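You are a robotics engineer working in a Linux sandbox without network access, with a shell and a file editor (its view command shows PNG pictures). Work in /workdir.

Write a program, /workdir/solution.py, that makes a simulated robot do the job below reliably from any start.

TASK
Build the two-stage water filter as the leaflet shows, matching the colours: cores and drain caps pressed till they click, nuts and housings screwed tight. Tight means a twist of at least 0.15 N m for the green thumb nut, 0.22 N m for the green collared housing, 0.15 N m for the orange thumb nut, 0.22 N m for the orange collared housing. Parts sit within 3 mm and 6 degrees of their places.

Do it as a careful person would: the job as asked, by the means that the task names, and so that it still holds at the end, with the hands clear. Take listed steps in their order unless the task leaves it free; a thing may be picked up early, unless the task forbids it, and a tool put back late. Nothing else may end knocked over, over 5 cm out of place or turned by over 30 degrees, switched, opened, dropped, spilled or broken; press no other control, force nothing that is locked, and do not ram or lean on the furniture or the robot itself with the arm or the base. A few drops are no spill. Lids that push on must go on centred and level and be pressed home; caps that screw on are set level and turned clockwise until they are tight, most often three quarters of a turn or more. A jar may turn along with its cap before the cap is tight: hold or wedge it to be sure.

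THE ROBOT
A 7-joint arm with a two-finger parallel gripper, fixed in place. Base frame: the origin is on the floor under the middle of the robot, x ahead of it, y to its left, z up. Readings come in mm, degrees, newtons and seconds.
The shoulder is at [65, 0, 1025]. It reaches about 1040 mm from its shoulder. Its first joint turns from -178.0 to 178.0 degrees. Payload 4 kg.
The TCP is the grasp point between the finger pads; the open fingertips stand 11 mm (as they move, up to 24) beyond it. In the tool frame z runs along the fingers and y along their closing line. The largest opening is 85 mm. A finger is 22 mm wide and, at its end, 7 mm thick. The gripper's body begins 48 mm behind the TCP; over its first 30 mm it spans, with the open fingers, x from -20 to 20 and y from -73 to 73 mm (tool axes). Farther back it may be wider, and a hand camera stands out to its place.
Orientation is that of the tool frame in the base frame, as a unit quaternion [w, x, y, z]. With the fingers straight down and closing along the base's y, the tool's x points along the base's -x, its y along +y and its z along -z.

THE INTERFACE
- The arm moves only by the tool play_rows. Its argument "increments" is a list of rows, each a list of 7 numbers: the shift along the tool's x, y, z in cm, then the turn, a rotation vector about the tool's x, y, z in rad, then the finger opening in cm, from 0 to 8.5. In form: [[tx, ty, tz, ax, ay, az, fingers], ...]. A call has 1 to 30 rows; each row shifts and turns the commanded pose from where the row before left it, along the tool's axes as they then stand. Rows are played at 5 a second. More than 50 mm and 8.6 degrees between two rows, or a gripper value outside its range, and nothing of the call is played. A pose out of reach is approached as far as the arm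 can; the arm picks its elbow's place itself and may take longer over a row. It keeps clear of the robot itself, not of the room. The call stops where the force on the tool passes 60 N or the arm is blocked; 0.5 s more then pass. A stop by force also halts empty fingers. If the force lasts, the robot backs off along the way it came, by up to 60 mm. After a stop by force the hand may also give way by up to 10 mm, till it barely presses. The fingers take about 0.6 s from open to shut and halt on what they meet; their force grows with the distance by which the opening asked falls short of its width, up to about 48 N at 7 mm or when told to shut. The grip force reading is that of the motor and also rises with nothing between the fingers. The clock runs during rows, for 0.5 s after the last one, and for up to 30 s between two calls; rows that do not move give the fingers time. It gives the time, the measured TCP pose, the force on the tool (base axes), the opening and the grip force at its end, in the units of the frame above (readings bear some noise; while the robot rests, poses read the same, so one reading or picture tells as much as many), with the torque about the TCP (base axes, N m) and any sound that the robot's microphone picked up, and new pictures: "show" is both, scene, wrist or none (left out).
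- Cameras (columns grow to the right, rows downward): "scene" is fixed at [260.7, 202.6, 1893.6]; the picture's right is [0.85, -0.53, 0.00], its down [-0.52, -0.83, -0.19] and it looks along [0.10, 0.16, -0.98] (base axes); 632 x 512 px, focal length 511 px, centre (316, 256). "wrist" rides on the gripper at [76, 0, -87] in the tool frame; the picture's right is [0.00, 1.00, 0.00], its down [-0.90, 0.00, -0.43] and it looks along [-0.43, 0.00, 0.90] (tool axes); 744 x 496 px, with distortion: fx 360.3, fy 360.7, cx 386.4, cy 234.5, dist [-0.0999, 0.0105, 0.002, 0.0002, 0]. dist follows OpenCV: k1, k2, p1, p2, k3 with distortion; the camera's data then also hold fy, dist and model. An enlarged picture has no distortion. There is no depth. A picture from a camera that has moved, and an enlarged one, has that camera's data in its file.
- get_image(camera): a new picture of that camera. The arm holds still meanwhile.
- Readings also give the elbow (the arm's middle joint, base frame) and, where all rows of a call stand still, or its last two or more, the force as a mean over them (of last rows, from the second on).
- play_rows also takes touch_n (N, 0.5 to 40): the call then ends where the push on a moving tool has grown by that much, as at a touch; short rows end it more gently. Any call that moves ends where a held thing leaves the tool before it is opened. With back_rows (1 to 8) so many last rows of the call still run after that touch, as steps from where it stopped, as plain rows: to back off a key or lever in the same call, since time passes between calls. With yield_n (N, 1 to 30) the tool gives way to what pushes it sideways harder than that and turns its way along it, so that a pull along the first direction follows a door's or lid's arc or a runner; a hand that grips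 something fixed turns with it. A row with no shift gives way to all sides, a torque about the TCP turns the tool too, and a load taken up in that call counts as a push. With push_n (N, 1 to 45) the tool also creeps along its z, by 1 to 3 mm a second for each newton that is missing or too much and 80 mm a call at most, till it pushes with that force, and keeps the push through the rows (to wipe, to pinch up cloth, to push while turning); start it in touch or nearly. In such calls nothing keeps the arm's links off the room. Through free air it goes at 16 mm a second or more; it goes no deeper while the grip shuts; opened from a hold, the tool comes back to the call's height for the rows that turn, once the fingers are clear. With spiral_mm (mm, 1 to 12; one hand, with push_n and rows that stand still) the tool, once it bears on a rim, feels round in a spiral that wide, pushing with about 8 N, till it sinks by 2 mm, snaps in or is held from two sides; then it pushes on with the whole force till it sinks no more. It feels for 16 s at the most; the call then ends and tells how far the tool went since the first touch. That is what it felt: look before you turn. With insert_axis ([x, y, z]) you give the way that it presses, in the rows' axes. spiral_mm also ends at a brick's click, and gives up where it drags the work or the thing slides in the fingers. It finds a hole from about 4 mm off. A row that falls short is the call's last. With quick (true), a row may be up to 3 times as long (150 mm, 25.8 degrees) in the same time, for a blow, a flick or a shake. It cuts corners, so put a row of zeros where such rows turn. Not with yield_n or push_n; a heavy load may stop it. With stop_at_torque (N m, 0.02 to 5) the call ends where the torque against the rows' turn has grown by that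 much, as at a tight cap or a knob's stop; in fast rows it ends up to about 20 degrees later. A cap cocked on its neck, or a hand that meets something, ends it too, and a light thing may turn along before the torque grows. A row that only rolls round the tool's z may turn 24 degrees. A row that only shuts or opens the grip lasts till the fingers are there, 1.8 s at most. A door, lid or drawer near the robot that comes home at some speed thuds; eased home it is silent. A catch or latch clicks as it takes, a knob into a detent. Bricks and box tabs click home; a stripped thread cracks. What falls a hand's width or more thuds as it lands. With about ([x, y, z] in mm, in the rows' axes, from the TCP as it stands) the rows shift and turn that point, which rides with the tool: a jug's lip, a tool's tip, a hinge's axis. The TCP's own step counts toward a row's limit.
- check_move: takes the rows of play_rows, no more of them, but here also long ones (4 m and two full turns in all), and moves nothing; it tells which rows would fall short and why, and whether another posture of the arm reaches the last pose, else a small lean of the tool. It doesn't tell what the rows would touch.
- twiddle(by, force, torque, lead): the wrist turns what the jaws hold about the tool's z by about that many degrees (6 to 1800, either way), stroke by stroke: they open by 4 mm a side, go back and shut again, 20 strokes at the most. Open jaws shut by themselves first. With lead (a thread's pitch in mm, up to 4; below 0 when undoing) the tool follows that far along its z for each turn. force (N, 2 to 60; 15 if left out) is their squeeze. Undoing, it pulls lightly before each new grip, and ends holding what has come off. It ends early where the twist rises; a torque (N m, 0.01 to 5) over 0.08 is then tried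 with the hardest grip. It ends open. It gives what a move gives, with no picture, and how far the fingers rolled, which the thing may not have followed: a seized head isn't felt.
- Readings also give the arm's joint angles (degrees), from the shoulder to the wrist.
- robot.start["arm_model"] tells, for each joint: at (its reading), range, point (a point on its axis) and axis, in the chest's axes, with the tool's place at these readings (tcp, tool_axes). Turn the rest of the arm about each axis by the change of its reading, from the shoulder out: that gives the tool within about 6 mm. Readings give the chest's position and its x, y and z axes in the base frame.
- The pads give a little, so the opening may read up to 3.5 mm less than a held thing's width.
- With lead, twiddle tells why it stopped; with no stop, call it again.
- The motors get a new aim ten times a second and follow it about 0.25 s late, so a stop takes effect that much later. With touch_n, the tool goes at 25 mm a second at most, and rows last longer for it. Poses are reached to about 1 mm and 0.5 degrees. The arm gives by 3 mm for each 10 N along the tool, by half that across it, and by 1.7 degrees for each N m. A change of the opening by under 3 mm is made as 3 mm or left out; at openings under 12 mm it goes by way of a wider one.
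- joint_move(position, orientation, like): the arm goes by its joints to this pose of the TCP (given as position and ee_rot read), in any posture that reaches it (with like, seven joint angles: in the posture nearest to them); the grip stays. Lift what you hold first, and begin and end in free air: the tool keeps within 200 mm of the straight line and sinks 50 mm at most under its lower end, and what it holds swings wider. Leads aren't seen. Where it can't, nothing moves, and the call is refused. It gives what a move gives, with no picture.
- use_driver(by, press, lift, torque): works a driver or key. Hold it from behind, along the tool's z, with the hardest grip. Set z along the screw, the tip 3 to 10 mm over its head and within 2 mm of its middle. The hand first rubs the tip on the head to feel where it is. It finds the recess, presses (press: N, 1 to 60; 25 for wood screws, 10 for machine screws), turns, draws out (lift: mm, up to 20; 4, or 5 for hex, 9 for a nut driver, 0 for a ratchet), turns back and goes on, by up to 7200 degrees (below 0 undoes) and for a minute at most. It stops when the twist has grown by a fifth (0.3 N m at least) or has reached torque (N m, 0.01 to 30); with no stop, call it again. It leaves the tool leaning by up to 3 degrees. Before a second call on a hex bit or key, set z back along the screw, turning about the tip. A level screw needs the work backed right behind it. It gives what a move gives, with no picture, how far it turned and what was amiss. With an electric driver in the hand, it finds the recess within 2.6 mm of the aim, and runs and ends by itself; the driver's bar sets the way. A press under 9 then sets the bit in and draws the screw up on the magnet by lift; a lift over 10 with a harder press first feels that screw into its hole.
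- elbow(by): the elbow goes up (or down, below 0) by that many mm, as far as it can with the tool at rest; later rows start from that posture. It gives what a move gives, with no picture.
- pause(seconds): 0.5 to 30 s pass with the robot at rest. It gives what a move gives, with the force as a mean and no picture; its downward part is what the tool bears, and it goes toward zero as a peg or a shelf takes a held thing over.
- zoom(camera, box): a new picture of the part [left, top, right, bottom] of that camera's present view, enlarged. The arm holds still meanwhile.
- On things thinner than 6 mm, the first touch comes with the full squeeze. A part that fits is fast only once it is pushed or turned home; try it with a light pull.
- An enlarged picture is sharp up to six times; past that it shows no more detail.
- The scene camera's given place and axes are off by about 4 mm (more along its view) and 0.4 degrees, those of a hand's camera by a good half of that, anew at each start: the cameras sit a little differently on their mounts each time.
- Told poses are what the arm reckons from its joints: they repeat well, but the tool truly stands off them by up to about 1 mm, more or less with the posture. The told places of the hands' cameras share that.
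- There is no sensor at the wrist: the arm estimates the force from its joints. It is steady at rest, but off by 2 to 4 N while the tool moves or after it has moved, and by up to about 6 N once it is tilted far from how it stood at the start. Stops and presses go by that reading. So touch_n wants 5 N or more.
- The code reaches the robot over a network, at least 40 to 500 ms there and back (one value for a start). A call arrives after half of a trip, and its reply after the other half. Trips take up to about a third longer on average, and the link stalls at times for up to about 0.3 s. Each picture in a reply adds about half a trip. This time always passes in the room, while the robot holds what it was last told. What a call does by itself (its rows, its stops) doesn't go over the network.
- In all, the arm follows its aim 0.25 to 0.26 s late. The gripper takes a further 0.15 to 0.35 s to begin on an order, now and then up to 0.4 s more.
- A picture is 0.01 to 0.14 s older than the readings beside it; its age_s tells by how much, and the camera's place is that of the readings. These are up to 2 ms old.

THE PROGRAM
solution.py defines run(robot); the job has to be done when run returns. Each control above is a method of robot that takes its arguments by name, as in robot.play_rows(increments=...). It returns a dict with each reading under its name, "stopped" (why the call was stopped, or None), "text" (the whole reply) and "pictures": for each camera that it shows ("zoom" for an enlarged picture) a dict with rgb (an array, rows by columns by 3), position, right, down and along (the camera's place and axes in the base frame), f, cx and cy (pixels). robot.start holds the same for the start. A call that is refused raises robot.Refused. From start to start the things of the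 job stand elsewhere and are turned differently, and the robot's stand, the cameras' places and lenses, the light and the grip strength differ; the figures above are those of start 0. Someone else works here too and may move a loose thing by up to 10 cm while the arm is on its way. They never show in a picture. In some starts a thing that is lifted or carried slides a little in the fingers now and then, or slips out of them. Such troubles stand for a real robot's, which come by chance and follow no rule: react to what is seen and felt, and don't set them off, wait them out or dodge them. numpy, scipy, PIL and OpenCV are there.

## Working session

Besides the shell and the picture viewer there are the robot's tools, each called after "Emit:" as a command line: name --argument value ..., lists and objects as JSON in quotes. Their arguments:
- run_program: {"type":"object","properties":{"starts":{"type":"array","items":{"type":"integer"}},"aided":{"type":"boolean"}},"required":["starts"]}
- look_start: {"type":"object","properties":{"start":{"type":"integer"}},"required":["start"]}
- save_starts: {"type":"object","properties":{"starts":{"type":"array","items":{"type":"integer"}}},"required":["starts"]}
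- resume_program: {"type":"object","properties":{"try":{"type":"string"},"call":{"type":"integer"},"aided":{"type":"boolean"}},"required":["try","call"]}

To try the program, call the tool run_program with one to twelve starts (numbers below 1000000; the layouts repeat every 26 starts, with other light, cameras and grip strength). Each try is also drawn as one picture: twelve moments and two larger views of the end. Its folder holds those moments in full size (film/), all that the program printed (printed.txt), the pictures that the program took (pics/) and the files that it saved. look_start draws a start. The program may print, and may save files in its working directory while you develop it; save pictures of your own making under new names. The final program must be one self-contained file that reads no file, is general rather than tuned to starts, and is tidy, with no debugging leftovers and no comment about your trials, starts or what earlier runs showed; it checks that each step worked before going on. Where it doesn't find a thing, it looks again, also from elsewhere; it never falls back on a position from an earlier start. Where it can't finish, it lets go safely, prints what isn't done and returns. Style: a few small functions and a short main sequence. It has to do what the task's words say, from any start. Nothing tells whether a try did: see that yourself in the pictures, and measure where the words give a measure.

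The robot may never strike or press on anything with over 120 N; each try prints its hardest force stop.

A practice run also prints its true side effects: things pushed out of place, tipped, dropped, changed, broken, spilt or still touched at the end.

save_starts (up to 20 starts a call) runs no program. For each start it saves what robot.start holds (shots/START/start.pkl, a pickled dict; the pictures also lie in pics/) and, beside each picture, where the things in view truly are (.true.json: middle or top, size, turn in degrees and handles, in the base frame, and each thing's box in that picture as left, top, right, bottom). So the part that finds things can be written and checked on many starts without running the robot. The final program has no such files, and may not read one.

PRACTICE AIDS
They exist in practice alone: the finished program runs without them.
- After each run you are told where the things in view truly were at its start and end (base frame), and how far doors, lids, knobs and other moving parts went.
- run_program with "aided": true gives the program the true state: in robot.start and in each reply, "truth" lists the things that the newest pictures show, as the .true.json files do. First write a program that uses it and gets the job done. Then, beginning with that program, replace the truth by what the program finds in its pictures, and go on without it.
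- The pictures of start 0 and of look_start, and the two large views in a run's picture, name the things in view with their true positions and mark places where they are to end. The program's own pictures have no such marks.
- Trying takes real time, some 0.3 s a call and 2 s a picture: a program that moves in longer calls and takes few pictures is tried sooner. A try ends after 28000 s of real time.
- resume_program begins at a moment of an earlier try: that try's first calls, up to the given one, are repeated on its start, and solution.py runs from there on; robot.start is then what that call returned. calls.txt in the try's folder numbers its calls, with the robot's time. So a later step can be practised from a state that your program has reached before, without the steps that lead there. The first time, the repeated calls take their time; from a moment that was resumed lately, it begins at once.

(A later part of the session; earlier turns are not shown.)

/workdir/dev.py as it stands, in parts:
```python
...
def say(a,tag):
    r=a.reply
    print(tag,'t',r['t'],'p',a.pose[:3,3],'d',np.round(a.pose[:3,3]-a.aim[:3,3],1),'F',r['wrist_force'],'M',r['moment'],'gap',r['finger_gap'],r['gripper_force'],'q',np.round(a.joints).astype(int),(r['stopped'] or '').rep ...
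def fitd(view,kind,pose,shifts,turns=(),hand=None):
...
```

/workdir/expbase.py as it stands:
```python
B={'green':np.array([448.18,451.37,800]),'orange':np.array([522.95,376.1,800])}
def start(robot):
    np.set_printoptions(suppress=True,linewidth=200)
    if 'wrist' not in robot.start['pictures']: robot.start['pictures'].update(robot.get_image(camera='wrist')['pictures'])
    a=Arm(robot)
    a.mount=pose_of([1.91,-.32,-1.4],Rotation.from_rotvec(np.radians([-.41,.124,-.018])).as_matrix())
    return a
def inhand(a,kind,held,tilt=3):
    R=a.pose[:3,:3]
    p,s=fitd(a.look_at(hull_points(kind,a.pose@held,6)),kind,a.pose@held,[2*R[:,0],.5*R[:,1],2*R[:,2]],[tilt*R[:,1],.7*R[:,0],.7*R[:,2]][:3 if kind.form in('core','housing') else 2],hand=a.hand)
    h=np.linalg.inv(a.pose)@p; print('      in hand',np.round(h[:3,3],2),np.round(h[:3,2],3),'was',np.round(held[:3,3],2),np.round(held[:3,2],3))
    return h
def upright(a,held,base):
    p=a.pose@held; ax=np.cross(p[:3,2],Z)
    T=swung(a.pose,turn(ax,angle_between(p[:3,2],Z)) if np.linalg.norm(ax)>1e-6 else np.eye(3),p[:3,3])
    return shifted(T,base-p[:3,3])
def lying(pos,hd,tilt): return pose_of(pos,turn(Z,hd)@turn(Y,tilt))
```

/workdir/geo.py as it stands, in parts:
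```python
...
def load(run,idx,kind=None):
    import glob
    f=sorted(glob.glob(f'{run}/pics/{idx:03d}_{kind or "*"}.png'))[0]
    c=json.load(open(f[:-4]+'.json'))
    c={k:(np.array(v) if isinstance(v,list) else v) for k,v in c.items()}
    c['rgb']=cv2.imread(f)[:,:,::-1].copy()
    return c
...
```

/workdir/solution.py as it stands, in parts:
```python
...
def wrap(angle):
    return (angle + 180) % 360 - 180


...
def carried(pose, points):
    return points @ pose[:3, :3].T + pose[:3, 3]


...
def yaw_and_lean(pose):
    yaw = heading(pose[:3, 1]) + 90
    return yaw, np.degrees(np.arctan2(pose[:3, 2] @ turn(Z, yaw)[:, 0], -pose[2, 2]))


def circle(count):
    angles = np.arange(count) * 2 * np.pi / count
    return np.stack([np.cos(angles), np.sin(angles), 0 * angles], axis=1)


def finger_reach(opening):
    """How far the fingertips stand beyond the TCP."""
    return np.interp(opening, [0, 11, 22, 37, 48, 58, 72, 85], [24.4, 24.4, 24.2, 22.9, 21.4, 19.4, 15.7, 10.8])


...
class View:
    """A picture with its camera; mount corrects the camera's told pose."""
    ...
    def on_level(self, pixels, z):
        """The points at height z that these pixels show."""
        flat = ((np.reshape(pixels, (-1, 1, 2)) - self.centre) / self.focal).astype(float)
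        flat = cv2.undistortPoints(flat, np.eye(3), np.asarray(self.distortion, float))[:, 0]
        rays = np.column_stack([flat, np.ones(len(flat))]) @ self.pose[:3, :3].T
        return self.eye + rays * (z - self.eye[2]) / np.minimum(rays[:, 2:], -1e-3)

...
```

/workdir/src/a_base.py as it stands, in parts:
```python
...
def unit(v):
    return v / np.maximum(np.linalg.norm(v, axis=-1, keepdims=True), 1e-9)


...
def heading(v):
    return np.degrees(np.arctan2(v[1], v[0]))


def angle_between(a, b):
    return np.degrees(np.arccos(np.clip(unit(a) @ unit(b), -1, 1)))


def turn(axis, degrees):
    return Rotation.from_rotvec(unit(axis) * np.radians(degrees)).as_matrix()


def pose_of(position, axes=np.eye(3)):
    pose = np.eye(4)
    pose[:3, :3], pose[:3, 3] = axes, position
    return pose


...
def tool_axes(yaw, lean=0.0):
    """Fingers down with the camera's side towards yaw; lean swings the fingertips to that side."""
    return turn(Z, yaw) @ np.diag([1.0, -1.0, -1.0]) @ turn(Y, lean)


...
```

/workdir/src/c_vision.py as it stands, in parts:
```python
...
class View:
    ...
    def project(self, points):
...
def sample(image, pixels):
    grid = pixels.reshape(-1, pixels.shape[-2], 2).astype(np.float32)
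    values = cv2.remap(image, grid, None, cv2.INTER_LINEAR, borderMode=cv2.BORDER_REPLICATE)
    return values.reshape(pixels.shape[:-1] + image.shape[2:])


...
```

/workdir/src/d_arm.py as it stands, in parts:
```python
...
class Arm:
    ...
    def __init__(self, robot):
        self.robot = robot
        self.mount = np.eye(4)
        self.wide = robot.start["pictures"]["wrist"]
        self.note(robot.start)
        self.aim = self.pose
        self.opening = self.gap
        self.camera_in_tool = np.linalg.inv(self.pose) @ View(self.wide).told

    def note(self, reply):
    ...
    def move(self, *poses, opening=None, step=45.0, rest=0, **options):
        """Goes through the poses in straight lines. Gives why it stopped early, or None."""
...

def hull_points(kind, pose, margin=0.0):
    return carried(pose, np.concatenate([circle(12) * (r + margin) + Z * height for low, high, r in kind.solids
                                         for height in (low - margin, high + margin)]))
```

```bash
cd /workdir && cat > /tmp/ik.py <<'EOF'
exec(open('src/a_base.py').read())
import pickle
np.set_printoptions(suppress=True,linewidth=220)
UPPER_ARM, FOREARM, WRIST = 420.8, 314.3, 309.5
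def joints_for(shoulder,pose):
    wrist = pose[:3, 3] - WRIST * pose[:3, 2] - shoulder
    span = np.linalg.norm(wrist)
    bend = np.arccos(np.clip((span ** 2 - UPPER_ARM ** 2 - FOREARM ** 2) / (2 * UPPER_ARM * FOREARM), -1, 1))
    pitch = angle_between(wrist, Z) - np.degrees(np.arctan2(FOREARM * np.sin(bend), UPPER_ARM + FOREARM * np.cos(bend)))
    forearm = turn(Z, heading(wrist)) @ turn(Y, pitch + np.degrees(bend))
    a,b,c = Rotation.from_matrix(forearm.T @ pose[:3, :3] @ turn(Z, 180)).as_euler("ZYZ", degrees=True)
    return np.array([heading(wrist), pitch, 0, np.degrees(bend), -a, b, -c])
S=np.array([60,0,1025.])
st=pickle.load(open('shots/0/start.pkl','rb')); w,x,y,z=st['ee_rot']
print(joints_for(S,pose_of(st['position'],Rotation.from_quat([x,y,z,w]).as_matrix())),st['joint angles'])
for r in (450,620,780):
  print('r',r)
  for lean in (-60,-30,0,30,55,80):
    print(lean,' '.join('%16s'%str(np.round(joints_for(S,pose_of([60+r,0,830],tool_axes(yaw,lean)))[3:]).astype(int)).replace('  ',' ').replace('  ',' ') for yaw in (0,30,60,90,120,150,179)))
EOF
python3 /tmp/ik.py
```

```text
[84.83315155 20.29447326  0.         84.73046967  0.10754346 74.85063685 95.13885615] [84.9, 20.3, 0.4, 84.7, 0.0, 74.9, 95.4]
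r 450
-60    [ 24 0 133 0]  [ 38 19 122 20]  [ 63 33 101 29]    [90 49 79 28]   [117 77 62 14] [142 124 67 -12]  [156 178 94 -1]
-30      [69 0 87 0]    [73 11 83 18]    [84 22 71 34]   [100 35 55 47]   [115 54 37 54]   [129 93 20 48]   [134 176 12 2]
0     [103 0 42 0]    [103 0 42 30]    [103 0 42 60]    [103 0 42 90]   [103 0 42 120]   [103 0 42 150]   [103 0 42 179]
30 [ 134 180 12 -180] [129 -93 20 132] [115 -54 37 126] [100 -35 55 133] [ 84 -22 71 146] [ 73 -11 83 162]   [ 69 0 87 179]
55 [ 154 180 79 -180] [ 141 -125 59 -173] [118 -76 57 162] [ 92 -48 75 150] [ 67 -31 96 151] [ 44 -17 115 161] [ 34 -1 124 179]
80 [ 153 -180 141 -180] [ 138 -113 92 -152] [112 -78 81 177] [ 81 -55 96 157] [ 48 -42 120 148] [ 0 -41 152 139]  [ 0 -2 159 178]
r 620
-60     [ 0 0 147 0]   [ 0 30 142 35]   [ 0 48 127 59]    [47 53 93 53]    [87 75 63 39]  [114 123 51 15]   [125 178 54 0]
-30     [ 0 0 125 0]   [ 0 14 122 29]  [ 28 23 100 49]    [59 30 73 64]    [81 40 48 79]    [96 49 25 99]    [102 5 8 174]
0      [63 0 64 0]     [63 0 64 30]     [63 0 64 60]     [63 0 64 90]   [ 63 0 64 120]   [ 63 0 64 150]   [ 63 0 64 179]
30      [102 0 8 0]  [ 96 -49 25 81] [ 81 -40 48 101] [ 59 -30 73 116] [ 28 -23 100 131] [ 0 -14 122 151]   [ 0 0 125 179]
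55 [ 122 180 44 -180] [ 112 -119 44 159] [ 87 -71 59 136] [ 49 -49 89 127] [ 0 -44 125 122] [ 0 -27 139 146]  [ 0 -1 144 179]
80 [ 126 -180 93 -180] [ 114 -127 80 179] [ 83 -86 81 153] [ 33 -67 107 126] [ 0 -65 135 115] [ 0 -47 152 133]  [ 0 -2 161 178]
r 780
-60     [ 0 0 148 0]   [ 0 32 141 38]   [ 0 50 126 62]   [ 0 58 105 78]    [42 66 68 70]  [ 80 106 39 44]   [ 93 177 29 2]
-30     [ 0 0 124 0]   [ 0 14 121 30]   [ 0 25 113 57]   [ 0 30 100 83]  [ 24 30 73 103]  [ 55 26 43 127]   [ 63 1 30 178]
0      [ 0 0 98 0]     [ 0 0 98 30]     [ 0 0 98 60]     [ 0 0 98 90]    [ 0 0 98 120]    [ 0 0 98 150]    [ 0 0 98 179]
30      [63 0 30 0]  [ 55 -26 43 53]  [ 24 -30 73 77]  [ 0 -30 100 97] [ 0 -25 113 123] [ 0 -14 121 150]  [ 0 -1 124 179]
55 [ 90 180 20 -180] [ 78 -96 34 125] [ 41 -61 67 105] [ 0 -53 104 102] [ 0 -45 124 120] [ 0 -28 138 145]  [ 0 -1 144 179]
80 [ 97 180 64 -180] [ 83 -127 63 159] [ 38 -86 79 123] [ 0 -76 109 104] [ 0 -68 132 111] [ 0 -51 152 128]  [ 0 -2 163 178]
```

```bash
cd /workdir && cat > src/d_reach.py <<'EOF'
# ---------------------------------------------------------------- reach and room

UPPER_ARM, FOREARM, WRIST = 420.8, 314.3, 309.5


def wrist_of(pose):
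    return pose[:3, 3] - WRIST * pose[:3, 2]


def joints_for(shoulder, pose):
    """The joint angles for a tool pose, with the elbow up."""
    wrist = wrist_of(pose) - shoulder
    bend = np.arccos(np.clip((wrist @ wrist - UPPER_ARM ** 2 - FOREARM ** 2) / (2 * UPPER_ARM * FOREARM), -1, 1))
    pitch = angle_between(wrist, Z) - np.degrees(np.arctan2(FOREARM * np.sin(bend), UPPER_ARM + FOREARM * np.cos(bend)))
    hand = (turn(Z, heading(wrist)) @ turn(Y, pitch + np.degrees(bend))).T @ pose[:3, :3] @ turn(Z, 180)
    return np.array([heading(wrist), pitch, 0, np.degrees(bend), -heading(hand[:, 2]),
                     angle_between(hand[:, 2], Z), heading(hand[2] * [-1, -1, 1])])


def in_reach(shoulder, pose, slack=0):
    """Whether the arm takes this pose well away from its limits and from a straight wrist."""
    _, _, _, bend, twist, nod, roll = joints_for(shoulder, pose)
    return 24 - slack < bend < 132 + slack and abs(twist) < 125 + slack and 18 - slack < nod < 106 + slack \
        and abs(roll) < 158 + slack


def box_points(x, y, z, spacing):
    grids = [np.linspace(low, high, int(np.ceil((high - low) / spacing)) + 1) for low, high in (x, y, z)]
    points = np.stack(np.meshgrid(*grids), axis=-1).reshape(-1, 3)
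    return points[np.isin(points[:, 0], x) | np.isin(points[:, 1], y) | np.isin(points[:, 2], z)]


def hand_points(opening):
    """Points on the outside of the hand, in the tool frame."""
    tip, half = finger_reach(opening), opening / 2
    finger = np.concatenate([box_points((-wide, wide), (half, half + thick), (tip - back, tip - back), 8)
                             for back, wide, thick in ((0, 11, 7.5), (10, 11, 13), (22, 12, 16), (36, 14, 22),
                                                       (50, 20, 36))])
    return np.concatenate([
        finger, finger * [1, -1, 1], box_points((-20, 20), (-73, 73), (-80, -48), 21),
        box_points((66, 98), (-15, 15), (-118, -84), 17), box_points((38, 80), (-45, 45), (-180, -125), 30),
        box_points((-57, -30), (-25, 25), (-120, -75), 27),
        *(circle(14) * (38 if back < 130 else 47) - back * Z for back in range(75, 360, 28))])


def hull_points(kind, pose, margin=0.0):
    return carried(pose, np.concatenate([circle(12) * (r + margin) + Z * height for low, high, r in kind.solids + kind.glass
                                         for height in (low - margin, high + margin)]))


def block(middle, along, half_length, half_width, top, rounding=0.0):
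    """An obstacle that stands on the table: a box with rounded corners."""
    return [*middle[:2], along, half_length - rounding, half_width - rounding, rounding, top]


def part_blocks(kind, pose):
    flat, steep = np.hypot(*pose[:2, 2]), abs(pose[2, 2])
    return [block(middle, heading(pose[:3, 2]), half * flat + r * steep, r, middle[2] + half * steep + r * flat, r * steep)
            for low, high, r in kind.solids + kind.glass
            for half, middle in [((high - low) / 2, carried(pose, Z * (low + high) / 2))]]


def distances(points, blocks):
    """How far each point is from the nearest block; negative inside one."""
    x, y, along, half_length, half_width, rounding, top = np.array(blocks, float).T
    dx, dy = points[..., :1] - x, points[..., 1:2] - y
    cos, sin = np.cos(np.radians(along)), np.sin(np.radians(along))
    u, v = np.abs(dx * cos + dy * sin) - half_length, np.abs(dy * cos - dx * sin) - half_width
    beside = np.hypot(np.maximum(u, 0), np.maximum(v, 0)) + np.minimum(np.maximum(u, v), 0) - rounding
    above = points[..., 2:] - top
    return (np.hypot(np.maximum(beside, 0), np.maximum(above, 0)) + np.minimum(np.maximum(beside, above), 0)).min(axis=-1)


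def sweep(shoulder, start, goal, upright=False):
    """Poses from start to goal along which the wrist swings round the shoulder and never rolls past its stop."""
    def numbers(pose):
        wrist, (yaw, lean) = wrist_of(pose) - shoulder, yaw_and_lean(pose)
        return np.array([heading(wrist), np.hypot(*wrist[:2]), pose[2, 3], wrap(yaw - heading(wrist)), lean])

    def pose_at(azimuth, radius, z, yaw, lean):
        axes = tool_axes(azimuth + yaw, lean)
        return pose_of([*(shoulder + radius * turn(Z, azimuth)[:, 0] + WRIST * axes[:, 2])[:2], z], axes)

    first, last = numbers(start), numbers(goal)
    stops = [first, first * [1, 1, 1, 1, 0], last * [1, 1, 1, 1, 0], last] if upright else [first, last]
    poses = [start]
    for a, b in zip(stops, stops[1:]):
        count = int(np.linalg.norm((b - a) / [4.2, 42, 42, 7.5, 7.5])) + 1
        poses += [pose_at(*(a + (b - a) * k / count)) for k in range(1, count + 1)]
    return poses[:-1] + [goal]
EOF
git mv 2>/dev/null; mv src/d_arm.py src/e_arm.py
python3 - <<'EOF'
s=open('/workdir/src/e_arm.py').read()
s=s[:s.index('\n\ndef hull_points')]+'\n'
s=s.replace("""        self.mount = np.eye(4)
""","""        self.mount = np.eye(4)
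        axis, pitch_axis = robot.start["arm_model"]["point"][:2]
        self.shoulder = np.add(robot.start["chest position"], [*axis[:2], pitch_axis[2]])
""")
open('/workdir/src/e_arm.py','w').write(s)
EOF
cat > /tmp/t.py <<'EOF'
import glob
for f in sorted(glob.glob('src/*.py')): exec(open(f).read())
np.set_printoptions(suppress=True,linewidth=220,precision=1)
S=np.array([60,0,1025.])
for yaw,lean in ((90,55),(-60,-30),(130,0),(-100,20)): print(joints_for(S,pose_of([680,0,830],tool_axes(yaw,lean))))
print(len(hand_points(50)))
EOF
python3 /tmp/t.py
cat > exp.py <<'EOF'
import pickle
def run(robot):
    a=start(robot); a.mount=np.eye(4)
    sc=View(robot.start['pictures']['scene']); mid=sc.on_level(sc.centre,740)[0]; az=heading(mid-a.shoulder)
    out=[]
    for k,d in enumerate((36,0,-36) if heading(a.pose[:3,3]-a.shoulder)>az else (-36,0,36)):
        T=pose_of([*(a.shoulder+470*turn(Z,az+d)[:,0])[:2],1090],tool_axes(az+d,28))
        a.move(*sweep(a.shoulder,a.aim,T)[1:],rest=2,opening=85); say(a,'view')
        if k==0:
            x,y,z,w=Rotation.from_matrix(T[:3,:3]).as_quat()
            a.note(robot.joint_move(position=list(T[:3,3]),orientation=[w,x,y,z],like=list(joints_for(a.shoulder,T)))); a.aim=a.pose; say(a,'jm')
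        r=robot.get_image(camera='wrist'); out.append(dict(pic=r['pictures']['wrist'],truth=r['truth'],pose=a.pose,gap=a.gap))
    pickle.dump(out,open('survey.pkl','wb'))
    names={t['name'] for o in out for t in o['truth']}
    print(len(names))
EOF
cat src/*.py dev.py expbase.py exp.py > solution.py
```

```text
[-22.2  70.7   0.   49.1 -49.3  89.1 126.6]
[-10.9  72.2   0.   27.9 -22.6  99.8 -49. ]
[  0.   53.3   0.   62.6  -0.   64.1 130. ]
[   9.3   58.4    0.    55.    19.6   74.4 -115.9]
474
```

Emit:
run_program --starts '[0,1,2,3,4,5]' --aided true

```text
start 0: the program ran to its end; ended at 11 s after 7 calls; force stops 0; side effects: none; picture: runs/016_start0/film.png
truly, at the start (base frame, mm): housing seal middle [605.0, 243.0, 760.0], turned -39.0 degrees; white felt pad middle [243.0, 544.0, 745.0], turned 120.0 degrees; black carbon disc middle [223.0, 736.0, 745.0], turned -144.0 degrees; white felt pad middle [219.0, 644.0, 745.0], turned 17.0 degrees; black carbon disc middle [186.0, 502.0, 745.0], turned 137.0 degrees; white felt pad middle [255.0, 398.0, 745.0], turned -39.0 degrees; housing seal middle [677.0, 185.0, 760.0], turned -39.0 degrees; yellow strainer disc middle [70.0, 609.0, 744.0], turned -139.0 degrees; blue softener ring middle [88.0, 697.0, 746.0], turned 117.0 degrees; blue softener ring middle [319.0, 726.0, 746.0], turned -118.0 degrees; blue softener ring middle [390.0, 567.0, 746.0], turned -130.0 degrees; yellow strainer disc middle [427.0, 620.0, 744.0], turned -119.0 degrees; green core tube middle [338.0, 336.0, 752.0], turned 160.0 degrees; green thumb nut middle [471.0, 536.0, 745.0], turned -48.0 degrees; green collared housing middle [787.0, 122.0, 768.0], turned -3.0 degrees; red drain cap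 middle [768.0, 353.0, 747.0], turned -109.0 degrees
truly, at the end (base frame, mm): housing seal middle [605.0, 243.0, 760.0], turned -39.0 degrees; white felt pad middle [243.0, 544.0, 745.0], turned 120.0 degrees; black carbon disc middle [223.0, 736.0, 745.0], turned -144.0 degrees; white felt pad middle [219.0, 644.0, 745.0], turned 17.0 degrees; black carbon disc middle [186.0, 502.0, 745.0], turned 137.0 degrees; white felt pad middle [255.0, 398.0, 745.0], turned -39.0 degrees; housing seal middle [677.0, 185.0, 760.0], turned -39.0 degrees; yellow strainer disc middle [70.0, 609.0, 744.0], turned -139.0 degrees; blue softener ring middle [88.0, 697.0, 746.0], turned 117.0 degrees; blue softener ring middle [319.0, 726.0, 746.0], turned -118.0 degrees; blue softener ring middle [390.0, 567.0, 746.0], turned -130.0 degrees; yellow strainer disc middle [427.0, 620.0, 744.0], turned -119.0 degrees; green core tube middle [338.0, 336.0, 752.0], turned 160.0 degrees; green thumb nut middle [471.0, 536.0, 745.0], turned -48.0 degrees; green collared housing middle [787.0, 122.0, 768.0], turned -3.0 degrees; red drain cap middle [768.0, 353.0, 747.0], turned -109.0 degrees
view t 3.8 p [  85.6  469.7 1090.3] d [0.  0.3 0.3] F [-2.0, 1.0, 0.5] M [-0.19, -0.32, -0.04] gap 85.1 0.1 q [ 92   3   6 102  -2  47   2]  []
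jm t 5.0 p [  85.2  469.4 1090.2] d [0. 0. 0.] F [-0.8, 0.3, 1.2] M [-0.18, -0.17, 0.01] gap 85.1 0.1 q [ 92   3   6 102  -1  47   1]  []
view t 8.1 p [ 357.4  364.4 1089.3] d [ 0.9 -0.3 -0.7] F [-1.5, 0.8, -0.6] M [-0.05, -0.45, 0.03] gap 85.1 0.0 q [ 70   3  20 103  -2  47   2]  []
view t 11.1 p [ 514.9  120.6 1089.4] d [ 0.7 -0.1 -0.6] F [-0.9, 0.1, -1.1] M [0.01, -0.45, 0.06] gap 85.1 0.1 q [ 47   2  35 103  -4  47   4]  []
9

start 1: the program ran to its end; ended at 13 s after 7 calls; force stops 0; side effects: none; picture: runs/016_start1/film.png
truly, at the start (base frame, mm): housing seal middle [557.0, 153.0, 760.0], turned -47.0 degrees; white felt pad middle [492.0, 379.0, 745.0], turned 146.0 degrees; black carbon disc middle [360.0, 511.0, 745.0], turned -56.0 degrees; white felt pad middle [337.0, 439.0, 745.0], turned -99.0 degrees; black carbon disc middle [282.0, 605.0, 745.0], turned 69.0 degrees; white felt pad middle [203.0, 535.0, 745.0], turned 177.0 degrees; housing seal middle [619.0, 85.0, 760.0], turned -47.0 degrees; yellow strainer disc middle [80.0, 581.0, 744.0], turned -27.0 degrees; blue softener ring middle [353.0, 164.0, 746.0], turned 92.0 degrees; blue softener ring middle [257.0, 472.0, 746.0], turned -128.0 degrees; blue softener ring middle [253.0, 366.0, 746.0], turned 3.0 degrees; yellow strainer disc middle [384.0, 245.0, 744.0], turned -1.0 degrees; green core tube middle [728.0, 227.0, 752.0], turned -44.0 degrees; green thumb nut middle [430.0, 457.0, 745.0], turned 0.0 degrees; green collared housing middle [465.0, 47.0, 768.0], turned -141.0 degrees; red drain cap middle [424.0, 186.0, 747.0], turned -37.0 degrees
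truly, at the end (base frame, mm): housing seal middle [557.0, 153.0, 760.0], turned -47.0 degrees; white felt pad middle [492.0, 379.0, 745.0], turned 146.0 degrees; black carbon disc middle [360.0, 511.0, 745.0], turned -56.0 degrees; white felt pad middle [337.0, 439.0, 745.0], turned -99.0 degrees; black carbon disc middle [282.0, 605.0, 745.0], turned 69.0 degrees; white felt pad middle [203.0, 535.0, 745.0], turned 177.0 degrees; housing seal middle [619.0, 85.0, 760.0], turned -47.0 degrees; yellow strainer disc middle [80.0, 581.0, 744.0], turned -27.0 degrees; blue softener ring middle [353.0, 164.0, 746.0], turned 92.0 degrees; blue softener ring middle [257.0, 472.0, 746.0], turned -128.0 degrees; blue softener ring middle [253.0, 366.0, 746.0], turned 3.0 degrees; yellow strainer disc middle [384.0, 245.0, 744.0], turned -1.0 degrees; green core tube middle [728.0, 227.0, 752.0], turned -44.0 degrees; green thumb nut middle [430.0, 457.0, 745.0], turned 0.0 degrees; green collared housing middle [465.0, 47.0, 768.0], turned -141.0 degrees; red drain cap middle [424.0, 186.0, 747.0], turned -37.0 degrees
view t 5.6 p [ 521.6   86.3 1090.3] d [-0.3  0.1  0.3] F [0.7, 0.6, 0.0] M [-0.01, 0.15, -0.04] gap 85.1 0.2 q [-17   4 -29 102   3  47  -3]  []
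jm t 7.7 p [ 522.1   86.3 1089.6] d [0. 0. 0.] F [1.1, 0.2, -0.1] M [0.04, 0.18, 0.1] gap 85.1 0.1 q [  0   3 -10 102   1  47   0]  []
view t 10.5 p [ 383.2  341.3 1089.8] d [ 0.2 -0.  -0.2] F [0.7, 0.7, -0.5] M [-0.02, -0.03, -0.06] gap 85.1 0.1 q [ 20   4 -28 102   3  47  -3]  []
view t 13.3 p [ 120.5  466.5 1089.8] d [-0.2  0.4 -0.2] F [2.0, 1.6, 0.1] M [-0.41, 0.1, 0.32] gap 85.1 0.1 q [ 42   6 -44 101   7  47  -6]  []
9

start 2: the program ran to its end; ended at 13 s after 7 calls; force stops 0; side effects: none; picture: runs/016_start2/film.png
truly, at the start (base frame, mm): housing seal middle [589.0, 184.0, 760.0], turned -47.0 degrees; white felt pad middle [331.0, 375.0, 745.0], turned 19.0 degrees; black carbon disc middle [124.0, 575.0, 745.0], turned 8.0 degrees; white felt pad middle [514.0, 476.0, 745.0], turned 43.0 degrees; black carbon disc middle [245.0, 515.0, 745.0], turned -147.0 degrees; white felt pad middle [225.0, 594.0, 745.0], turned -173.0 degrees; housing seal middle [651.0, 116.0, 760.0], turned -47.0 degrees; yellow strainer disc middle [228.0, 421.0, 744.0], turned -138.0 degrees; blue softener ring middle [87.0, 638.0, 746.0], turned 106.0 degrees; blue softener ring middle [350.0, 554.0, 746.0], turned -21.0 degrees; blue softener ring middle [183.0, 494.0, 746.0], turned 144.0 degrees; yellow strainer disc middle [440.0, 541.0, 744.0], turned 4.0 degrees; green core tube middle [444.0, 181.0, 752.0], turned -129.0 degrees; green thumb nut middle [544.0, 104.0, 745.0], turned -151.0 degrees; green collared housing middle [760.0, 253.0, 768.0], turned 29.0 degrees; red drain cap middle [671.0, 40.0, 747.0], turned -125.0 degrees
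truly, at the end (base frame, mm): housing seal middle [589.0, 184.0, 760.0], turned -47.0 degrees; white felt pad middle [331.0, 375.0, 745.0], turned 19.0 degrees; black carbon disc middle [124.0, 575.0, 745.0], turned 8.0 degrees; white felt pad middle [514.0, 476.0, 745.0], turned 43.0 degrees; black carbon disc middle [245.0, 515.0, 745.0], turned -147.0 degrees; white felt pad middle [225.0, 594.0, 745.0], turned -173.0 degrees; housing seal middle [651.0, 116.0, 760.0], turned -47.0 degrees; yellow strainer disc middle [228.0, 421.0, 744.0], turned -138.0 degrees; blue softener ring middle [87.0, 638.0, 746.0], turned 106.0 degrees; blue softener ring middle [350.0, 554.0, 746.0], turned -21.0 degrees; blue softener ring middle [183.0, 494.0, 746.0], turned 144.0 degrees; yellow strainer disc middle [440.0, 541.0, 744.0], turned 4.0 degrees; green core tube middle [444.0, 181.0, 752.0], turned -129.0 degrees; green thumb nut middle [544.0, 104.0, 745.0], turned -151.0 degrees; green collared housing middle [760.0, 253.0, 768.0], turned 29.0 degrees; red drain cap middle [671.0, 40.0, 747.0], turned -125.0 degrees
view t 5.4 p [ 523.1   79.6 1090.5] d [-0.4  0.4  0.5] F [0.5, 1.2, 0.9] M [-0.18, 0.16, -0.13] gap 85.2 0.1 q [ 14   3   5 102   0  47   0]  []
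jm t 6.6 p [ 523.2   79.5 1090.4] d [0. 0. 0.] F [0.5, 1.2, 0.9] M [-0.18, 0.16, -0.14] gap 85.2 0.0 q [ 14   3   5 102   0  47   0]  []
view t 9.6 p [ 388.4  335.6 1089.6] d [ 0.  -0.8 -0.4] F [1.5, -0.2, -0.2] M [0.07, 0.24, 0.03] gap 85.2 0.0 q [ 32   3 -14 102   1  47   0]  []
view t 12.6 p [ 127.3  463.8 1089.6] d [-0.6 -1.2 -0.4] F [2.0, 0.8, 0.0] M [-0.06, 0.31, 0.08] gap 85.2 0.1 q [ 52   4 -32 102   4  47  -3]  []
9

start 3: the program ran to its end; ended at 14 s after 7 calls; force stops 0; side effects: none; picture: runs/016_start3/film.png
truly, at the start (base frame, mm): housing seal middle [607.0, 219.0, 760.0], turned -47.0 degrees; white felt pad middle [66.0, 631.0, 745.0], turned -82.0 degrees; black carbon disc middle [294.0, 443.0, 745.0], turned 108.0 degrees; white felt pad middle [239.0, 680.0, 745.0], turned 150.0 degrees; black carbon disc middle [127.0, 675.0, 745.0], turned 58.0 degrees; white felt pad middle [235.0, 355.0, 745.0], turned 109.0 degrees; housing seal middle [670.0, 152.0, 760.0], turned -47.0 degrees; yellow strainer disc middle [389.0, 561.0, 744.0], turned 29.0 degrees; blue softener ring middle [304.0, 525.0, 746.0], turned -109.0 degrees; blue softener ring middle [176.0, 531.0, 746.0], turned -33.0 degrees; blue softener ring middle [335.0, 708.0, 746.0], turned 127.0 degrees; yellow strainer disc middle [517.0, 498.0, 744.0], turned 13.0 degrees; green core tube middle [562.0, 457.0, 752.0], turned 95.0 degrees; green thumb nut middle [303.0, 370.0, 745.0], turned -134.0 degrees; green collared housing middle [544.0, 98.0, 768.0], turned -96.0 degrees; red drain cap middle [477.0, 201.0, 747.0], turned -144.0 degrees
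truly, at the end (base frame, mm): housing seal middle [607.0, 219.0, 760.0], turned -47.0 degrees; white felt pad middle [66.0, 631.0, 745.0], turned -82.0 degrees; black carbon disc middle [294.0, 443.0, 745.0], turned 108.0 degrees; white felt pad middle [239.0, 680.0, 745.0], turned 150.0 degrees; black carbon disc middle [127.0, 675.0, 745.0], turned 58.0 degrees; white felt pad middle [235.0, 355.0, 745.0], turned 109.0 degrees; housing seal middle [670.0, 152.0, 760.0], turned -47.0 degrees; yellow strainer disc middle [389.0, 561.0, 744.0], turned 29.0 degrees; blue softener ring middle [304.0, 525.0, 746.0], turned -109.0 degrees; blue softener ring middle [176.0, 531.0, 746.0], turned -33.0 degrees; blue softener ring middle [335.0, 708.0, 746.0], turned 127.0 degrees; yellow strainer disc middle [517.0, 498.0, 744.0], turned 13.0 degrees; green core tube middle [562.0, 457.0, 752.0], turned 95.0 degrees; green thumb nut middle [303.0, 370.0, 745.0], turned -134.0 degrees; green collared housing middle [544.0, 98.0, 768.0], turned -96.0 degrees; red drain cap middle [477.0, 201.0, 747.0], turned -144.0 degrees
view t 5.6 p [ 513.1  125.8 1089.8] d [ 0.4 -0.3 -0.2] F [-0.8, -0.4, -1.3] M [0.08, -0.17, 0.12] gap 85.1 0.1 q [-17   5 -34 101   4  47  -4]  []
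jm t 8.0 p [ 512.8  125.7 1089.5] d [0. 0. 0.] F [-0.5, -0.5, -0.2] M [-0.04, -0.1, 0.18] gap 85.1 0.0 q [  7   3  -9 102   0  47   0]  []
view t 11.1 p [ 351.8  368.1 1090.3] d [-0.3 -0.1  0.3] F [0.3, 0.7, -2.5] M [0.02, 0.02, 0.15] gap 85.1 0.0 q [ 27   4 -27 102   4  47  -3]  []
view t 14.2 p [  79.6  470.  1089.1] d [-0.3  0.4 -0.9] F [1.4, 0.1, -1.8] M [0.09, 0.14, 0.25] gap 85.1 0.0 q [ 47   5 -44 101   7  47  -5]  []
9

start 4: the program ran to its end; ended at 12 s after 7 calls; force stops 0; side effects: none; picture: runs/016_start4/film.png
truly, at the start (base frame, mm): housing seal middle [405.0, 245.0, 760.0], turned -54.0 degrees; white felt pad middle [138.0, 676.0, 745.0], turned 114.0 degrees; black carbon disc middle [244.0, 550.0, 745.0], turned 38.0 degrees; white felt pad middle [88.0, 403.0, 745.0], turned 75.0 degrees; black carbon disc middle [73.0, 735.0, 745.0], turned -174.0 degrees; white felt pad middle [-71.0, 640.0, 745.0], turned -62.0 degrees; housing seal middle [459.0, 170.0, 760.0], turned -54.0 degrees; yellow strainer disc middle [341.0, 573.0, 744.0], turned -154.0 degrees; blue softener ring middle [274.0, 282.0, 746.0], turned -153.0 degrees; blue softener ring middle [56.0, 650.0, 746.0], turned 79.0 degrees; blue softener ring middle [170.0, 608.0, 746.0], turned -49.0 degrees; yellow strainer disc middle [33.0, 528.0, 744.0], turned -10.0 degrees; green core tube middle [556.0, 97.0, 752.0], turned -87.0 degrees; green thumb nut middle [132.0, 449.0, 745.0], turned 142.0 degrees; green collared housing middle [646.0, 367.0, 768.0], turned 17.0 degrees; red drain cap middle [463.0, 499.0, 747.0], turned -55.0 degrees
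truly, at the end (base frame, mm): housing seal middle [405.0, 245.0, 760.0], turned -54.0 degrees; white felt pad middle [138.0, 676.0, 745.0], turned 114.0 degrees; black carbon disc middle [244.0, 550.0, 745.0], turned 38.0 degrees; white felt pad middle [88.0, 403.0, 745.0], turned 75.0 degrees; black carbon disc middle [73.0, 735.0, 745.0], turned -174.0 degrees; white felt pad middle [-71.0, 640.0, 745.0], turned -62.0 degrees; housing seal middle [459.0, 170.0, 760.0], turned -54.0 degrees; yellow strainer disc middle [341.0, 573.0, 744.0], turned -154.0 degrees; blue softener ring middle [274.0, 282.0, 746.0], turned -153.0 degrees; blue softener ring middle [56.0, 650.0, 746.0], turned 79.0 degrees; blue softener ring middle [170.0, 608.0, 746.0], turned -49.0 degrees; yellow strainer disc middle [33.0, 528.0, 744.0], turned -10.0 degrees; green core tube middle [556.0, 97.0, 752.0], turned -87.0 degrees; green thumb nut middle [132.0, 449.0, 745.0], turned 142.0 degrees; green collared housing middle [646.0, 367.0, 768.0], turned 17.0 degrees; red drain cap middle [463.0, 499.0, 747.0], turned -55.0 degrees
view t 4.4 p [  47.3  470.1 1090.4] d [0.1 0.1 0.4] F [-1.6, -0.3, -1.3] M [-0.04, -0.03, -0.15] gap 85.1 0.0 q [ 87   3  -4 102   0  47   0]  []
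jm t 5.3 p [  47.4  470.1 1090.2] d [0. 0. 0.] F [-1.6, -0.4, -1.3] M [-0.03, -0.02, -0.16] gap 85.1 0.1 q [ 87   3  -4 102   0  47   0]  []
view t 8.4 p [ 325.5  388.2 1089.8] d [-0.3  0.5 -0.2] F [0.3, -0.7, 1.2] M [-0.19, 0.41, -0.09] gap 85.1 0.0 q [ 65   3  10 102  -1  47   1]  []
view t 11.4 p [ 502.6  158.3 1089.3] d [-0.2  1.  -0.7] F [1.1, -1.2, 0.2] M [0.18, 0.42, 0.3] gap 85.1 0.1 q [ 43   2  25 103  -2  47   2]  []
10

start 5: the program ran to its end; ended at 20 s after 8 calls; force stops 0; side effects: none; picture: runs/016_start5/film.png
truly, at the start (base frame, mm): housing seal middle [457.0, 93.0, 760.0], turned -92.0 degrees; white felt pad middle [364.0, 484.0, 745.0], turned -54.0 degrees; black carbon disc middle [622.0, 635.0, 745.0], turned -25.0 degrees; white felt pad middle [599.0, 559.0, 745.0], turned -35.0 degrees; black carbon disc middle [425.0, 580.0, 745.0], turned -83.0 degrees; white felt pad middle [602.0, 251.0, 745.0], turned 176.0 degrees; housing seal middle [454.0, 1.0, 760.0], turned -92.0 degrees; yellow strainer disc middle [498.0, 595.0, 744.0], turned 88.0 degrees; blue softener ring middle [637.0, 370.0, 746.0], turned -172.0 degrees; blue softener ring middle [332.0, 377.0, 746.0], turned 5.0 degrees; blue softener ring middle [443.0, 503.0, 746.0], turned -87.0 degrees; yellow strainer disc middle [526.0, 446.0, 744.0], turned -7.0 degrees; green core tube middle [673.0, 17.0, 752.0], turned 93.0 degrees; green thumb nut middle [337.0, 85.0, 745.0], turned 163.0 degrees; green collared housing middle [390.0, -120.0, 768.0], turned -118.0 degrees; red drain cap middle [603.0, 470.0, 747.0], turned 78.0 degrees
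truly, at the end (base frame, mm): housing seal middle [457.0, 93.0, 760.0], turned -92.0 degrees; white felt pad middle [364.0, 484.0, 745.0], turned -54.0 degrees; black carbon disc middle [622.0, 635.0, 745.0], turned -25.0 degrees; white felt pad middle [599.0, 559.0, 745.0], turned -35.0 degrees; black carbon disc middle [425.0, 580.0, 745.0], turned -83.0 degrees; white felt pad middle [602.0, 251.0, 745.0], turned 176.0 degrees; housing seal middle [454.0, 1.0, 760.0], turned -92.0 degrees; yellow strainer disc middle [498.0, 595.0, 744.0], turned 88.0 degrees; blue softener ring middle [637.0, 370.0, 746.0], turned -172.0 degrees; blue softener ring middle [332.0, 377.0, 746.0], turned 5.0 degrees; blue softener ring middle [443.0, 503.0, 746.0], turned -87.0 degrees; yellow strainer disc middle [526.0, 446.0, 744.0], turned -7.0 degrees; green core tube middle [673.0, 17.0, 752.0], turned 93.0 degrees; green thumb nut middle [337.0, 85.0, 745.0], turned 163.0 degrees; green collared housing middle [390.0, -120.0, 768.0], turned -118.0 degrees; red drain cap middle [603.0, 470.0, 747.0], turned 78.0 degrees
view t 11.1 p [ 529.1  -35.2 1089.3] d [ 0.5 -0.1 -0.7] F [1.3, 0.6, 2.0] M [-0.12, 0.22, -0.23] gap 85.3 0.0 q [ -6   3  -1 102   0  47   1]  []
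jm t 12.1 p [ 528.8  -35.3 1090.2] d [0. 0. 0.] F [0.6, 0.4, 1.6] M [-0.07, 0.15, -0.23] gap 85.3 0.1 q [ -6   3  -1 102   0  47   1]  []
view t 15.5 p [ 459.8  247.9 1089.7] d [ 0.1  0.8 -0.3] F [0.3, -0.6, 0.6] M [0.03, 0.08, -0.12] gap 85.3 0.2 q [ 14   4 -18 101   2  47  -2]  []
view t 18.9 p [ 239.4  436.8 1089.3] d [ 1.3  1.9 -0.7] F [-0.4, -0.5, -0.1] M [0.04, 0.02, -0.21] gap 85.3 0.0 q [ 35   5 -36 101   5  48  -4]  []
10
```

```bash
cd /workdir && python3 - <<'EOF'
import pickle,numpy as np,cv2
rows=[];seen=set()
for s in (0,1,4,5):
    o=pickle.load(open(f'runs/016_start{s}/survey.pkl','rb'))
    rows.append(np.hstack([v['pic']['rgb'] for v in o]))
    for v in o:
        for t in v['truth']:
            if t['name'] not in seen: seen.add(t['name']); print(s,{k:t[k] for k in t if k!='box'})
cv2.imwrite('/tmp/m.png',cv2.resize(np.vstack(rows)[:,:,::-1],None,fx=.8,fy=.8,interpolation=cv2.INTER_AREA))
EOF
```

```text
0 {'name': 'housing seal', 'centre': [605.0, 243.0, 760.0], 'size': [58.0, 57.0, 4.0], 'yaw': -39.0, 'tilt': 0, 'foot_top_z': [758.0, 762.0]}
0 {'name': 'white felt pad', 'centre': [243.0, 544.0, 745.0], 'size': [37.0, 35.0, 10.0], 'yaw': 120.0, 'tilt': 0, 'foot_top_z': [740.0, 750.0]}
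0 {'name': 'black carbon disc', 'centre': [223.0, 736.0, 745.0], 'size': [37.0, 35.0, 10.0], 'yaw': -144.0, 'tilt': 0, 'foot_top_z': [740.0, 750.0]}
0 {'name': 'yellow strainer disc', 'centre': [70.0, 609.0, 744.0], 'size': [37.0, 35.0, 8.0], 'yaw': -139.0, 'tilt': 0, 'foot_top_z': [740.0, 748.0]}
0 {'name': 'blue softener ring', 'centre': [88.0, 697.0, 746.0], 'size': [37.0, 35.0, 11.0], 'yaw': 117.0, 'tilt': 0, 'foot_top_z': [740.0, 751.0]}
0 {'name': 'green core tube', 'centre': [338.0, 336.0, 752.0], 'size': [37.0, 37.0, 78.0], 'yaw': 160.0, 'tilt': 103, 'foot_top_z': [723.0, 782.0]}
0 {'name': 'green thumb nut', 'centre': [471.0, 536.0, 745.0], 'size': [30.0, 29.0, 11.0], 'yaw': -48.0, 'tilt': 0, 'foot_top_z': [740.0, 751.0]}
0 {'name': 'green collared housing', 'centre': [787.0, 122.0, 768.0], 'size': [58.0, 58.0, 98.0], 'yaw': -3.0, 'tilt': 92, 'foot_top_z': [737.0, 798.0]}
0 {'name': 'red drain cap', 'centre': [768.0, 353.0, 747.0], 'size': [22.0, 22.0, 14.0], 'yaw': -109.0, 'tilt': 0, 'foot_top_z': [740.0, 754.0]}
4 {'name': 'orange core tube', 'centre': [186.0, 515.0, 752.0], 'size': [37.0, 37.0, 78.0], 'yaw': -34.0, 'tilt': 103, 'foot_top_z': [719.0, 785.0]}
```

View /tmp/m.png

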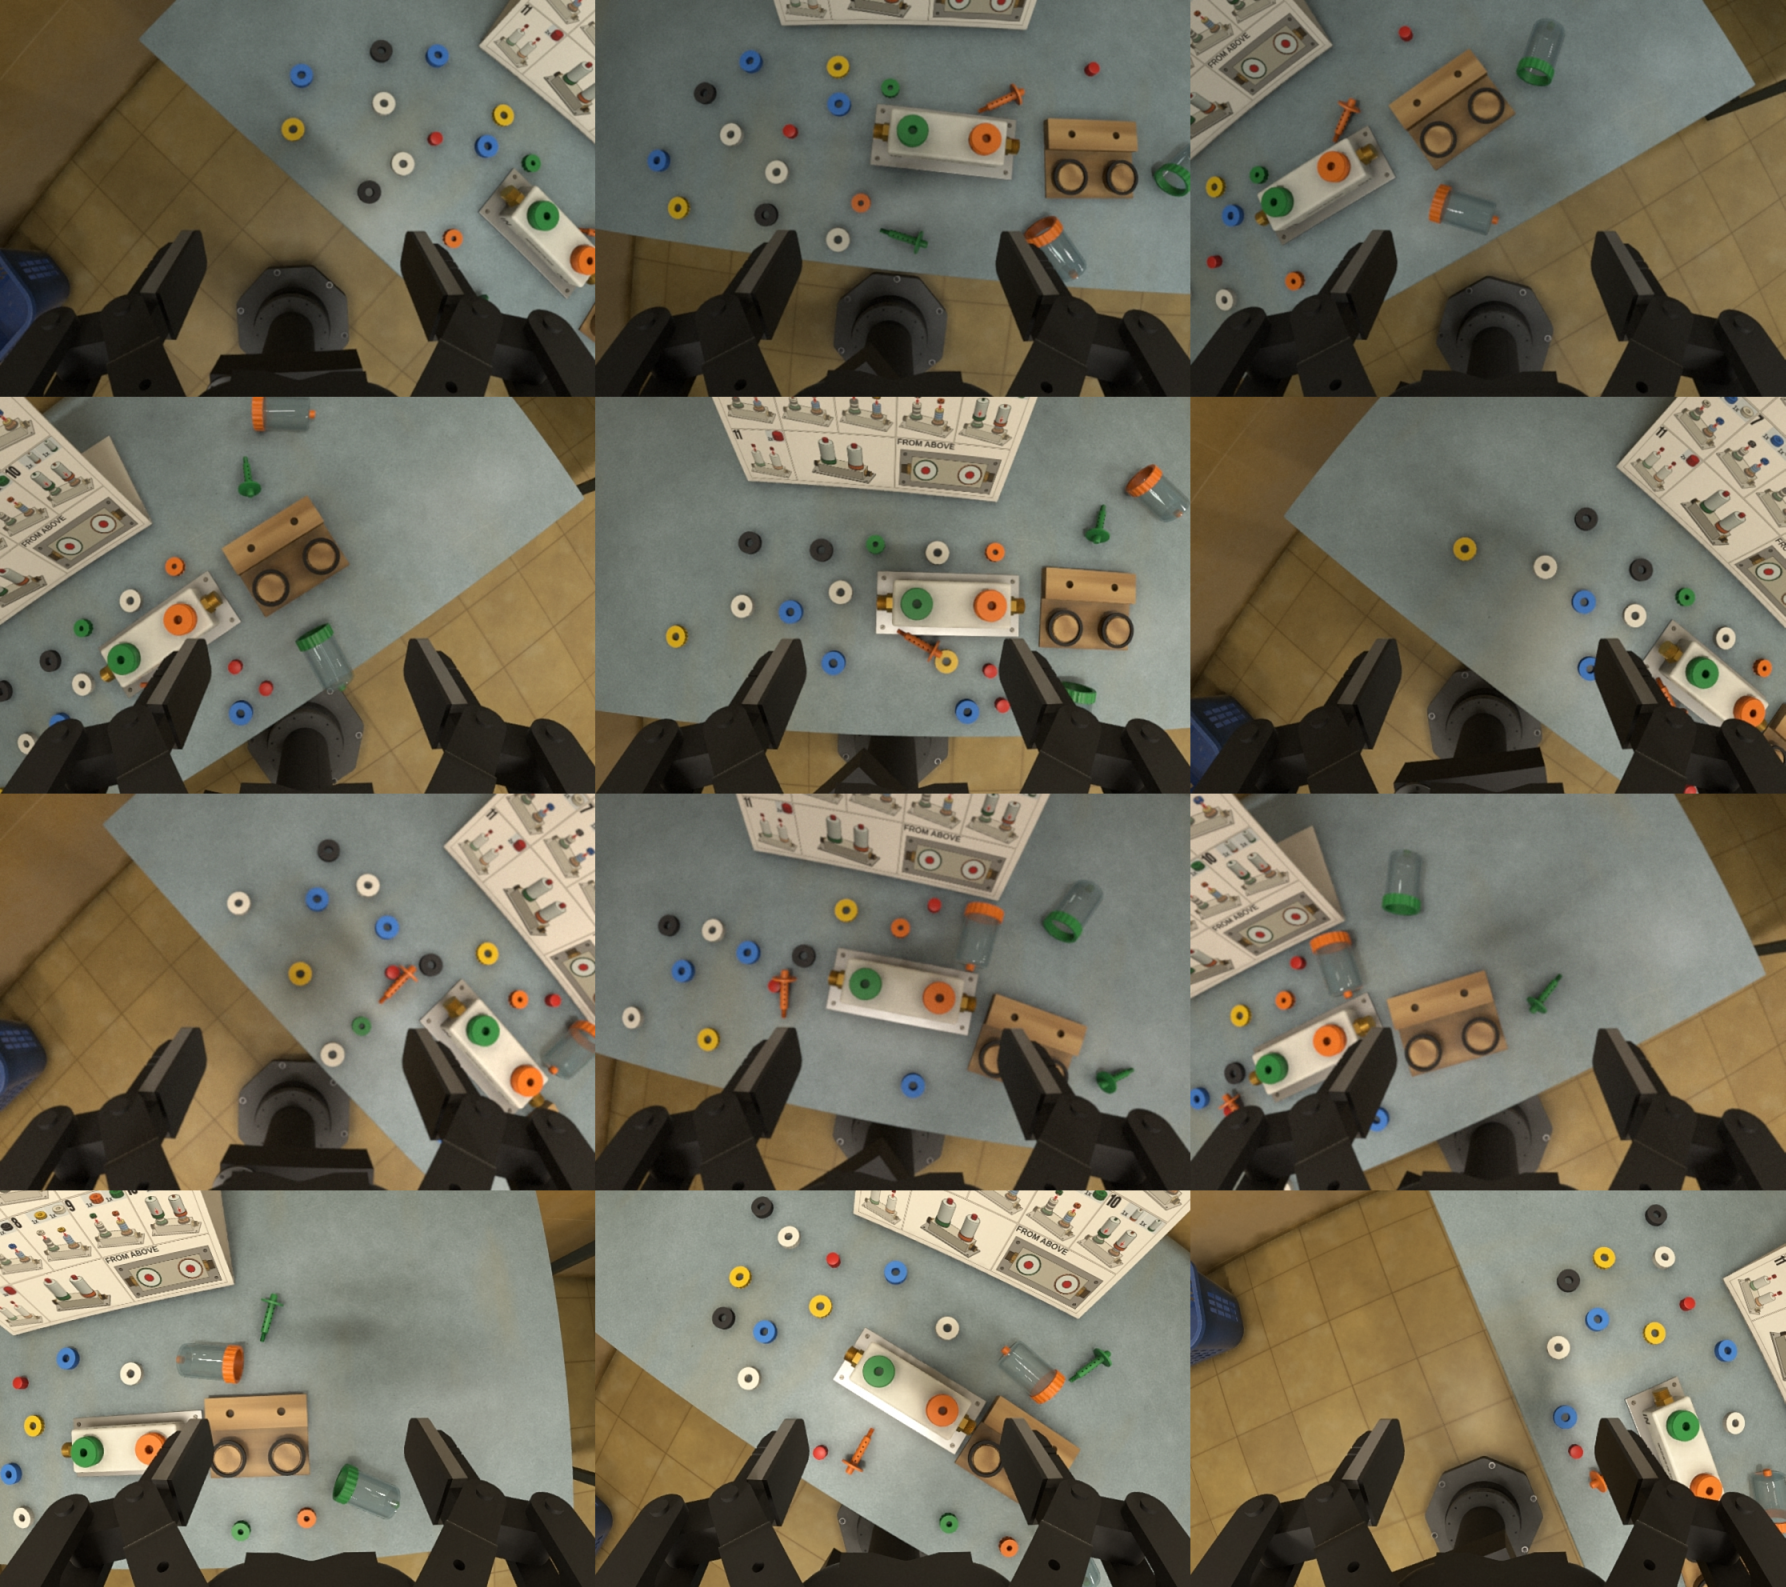

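```bash
cd /workdir && cat > /tmp/lib.py <<'EOF'
import glob,pickle,time,sys
for f in sorted(glob.glob('/workdir/src/*.py')): exec(open(f).read())
np.set_printoptions(suppress=True,linewidth=220,precision=1)
EOF
cat > /tmp/t.py <<'EOF'
exec(open('/tmp/lib.py').read())
o=pickle.load(open('runs/016_start0/survey.pkl','rb'))
M=pose_of([1.91,-.32,-1.4],Rotation.from_rotvec(np.radians([-.41,.124,-.018])).as_matrix())
g,or_=np.array([448.18,451.37,0]),np.array([522.95,376.1,0]); mid=(g+or_)/2; u=unit(or_-g); w=np.cross(Z,u)
ims=[]
for k,z in ((1,744),(2,746),(2,760)):
    v=View(o[k]['pic'],M)
    a,b=np.meshgrid(np.arange(-160,360,.4),np.arange(100,-100,-.4))
    P=mid+a[...,None]*u+b[...,None]*w+z*Z
    im=sample(v.rgb,v.project(P))[:,:,::-1].copy()
    for t in range(-160,360,20): cv2.line(im,(int((t+160)/.4),0),(int((t+160)/.4),8),(0,0,255)); cv2.putText(im,str(t),(int((t+160)/.4)-10,20),0,.35,(0,0,255))
    for t in range(-100,100,20): cv2.line(im,(0,int((100-t)/.4)),(8,int((100-t)/.4)),(0,0,255)); cv2.putText(im,str(t),(10,int((100-t)/.4)+4),0,.35,(0,0,255))
    ims.append(im); print((v.eye-mid)@u,(v.eye-mid)@w,v.eye[2])
cv2.imwrite('/tmp/m.png',np.vstack(ims))
EOF
python3 /tmp/t.py
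```

```text
-56.161569714123324 -98.01543237971843 1203.5150749999998
244.49796554006426 -162.9765886217518 1203.603001
244.49796554006426 -162.9765886217518 1203.603001
```

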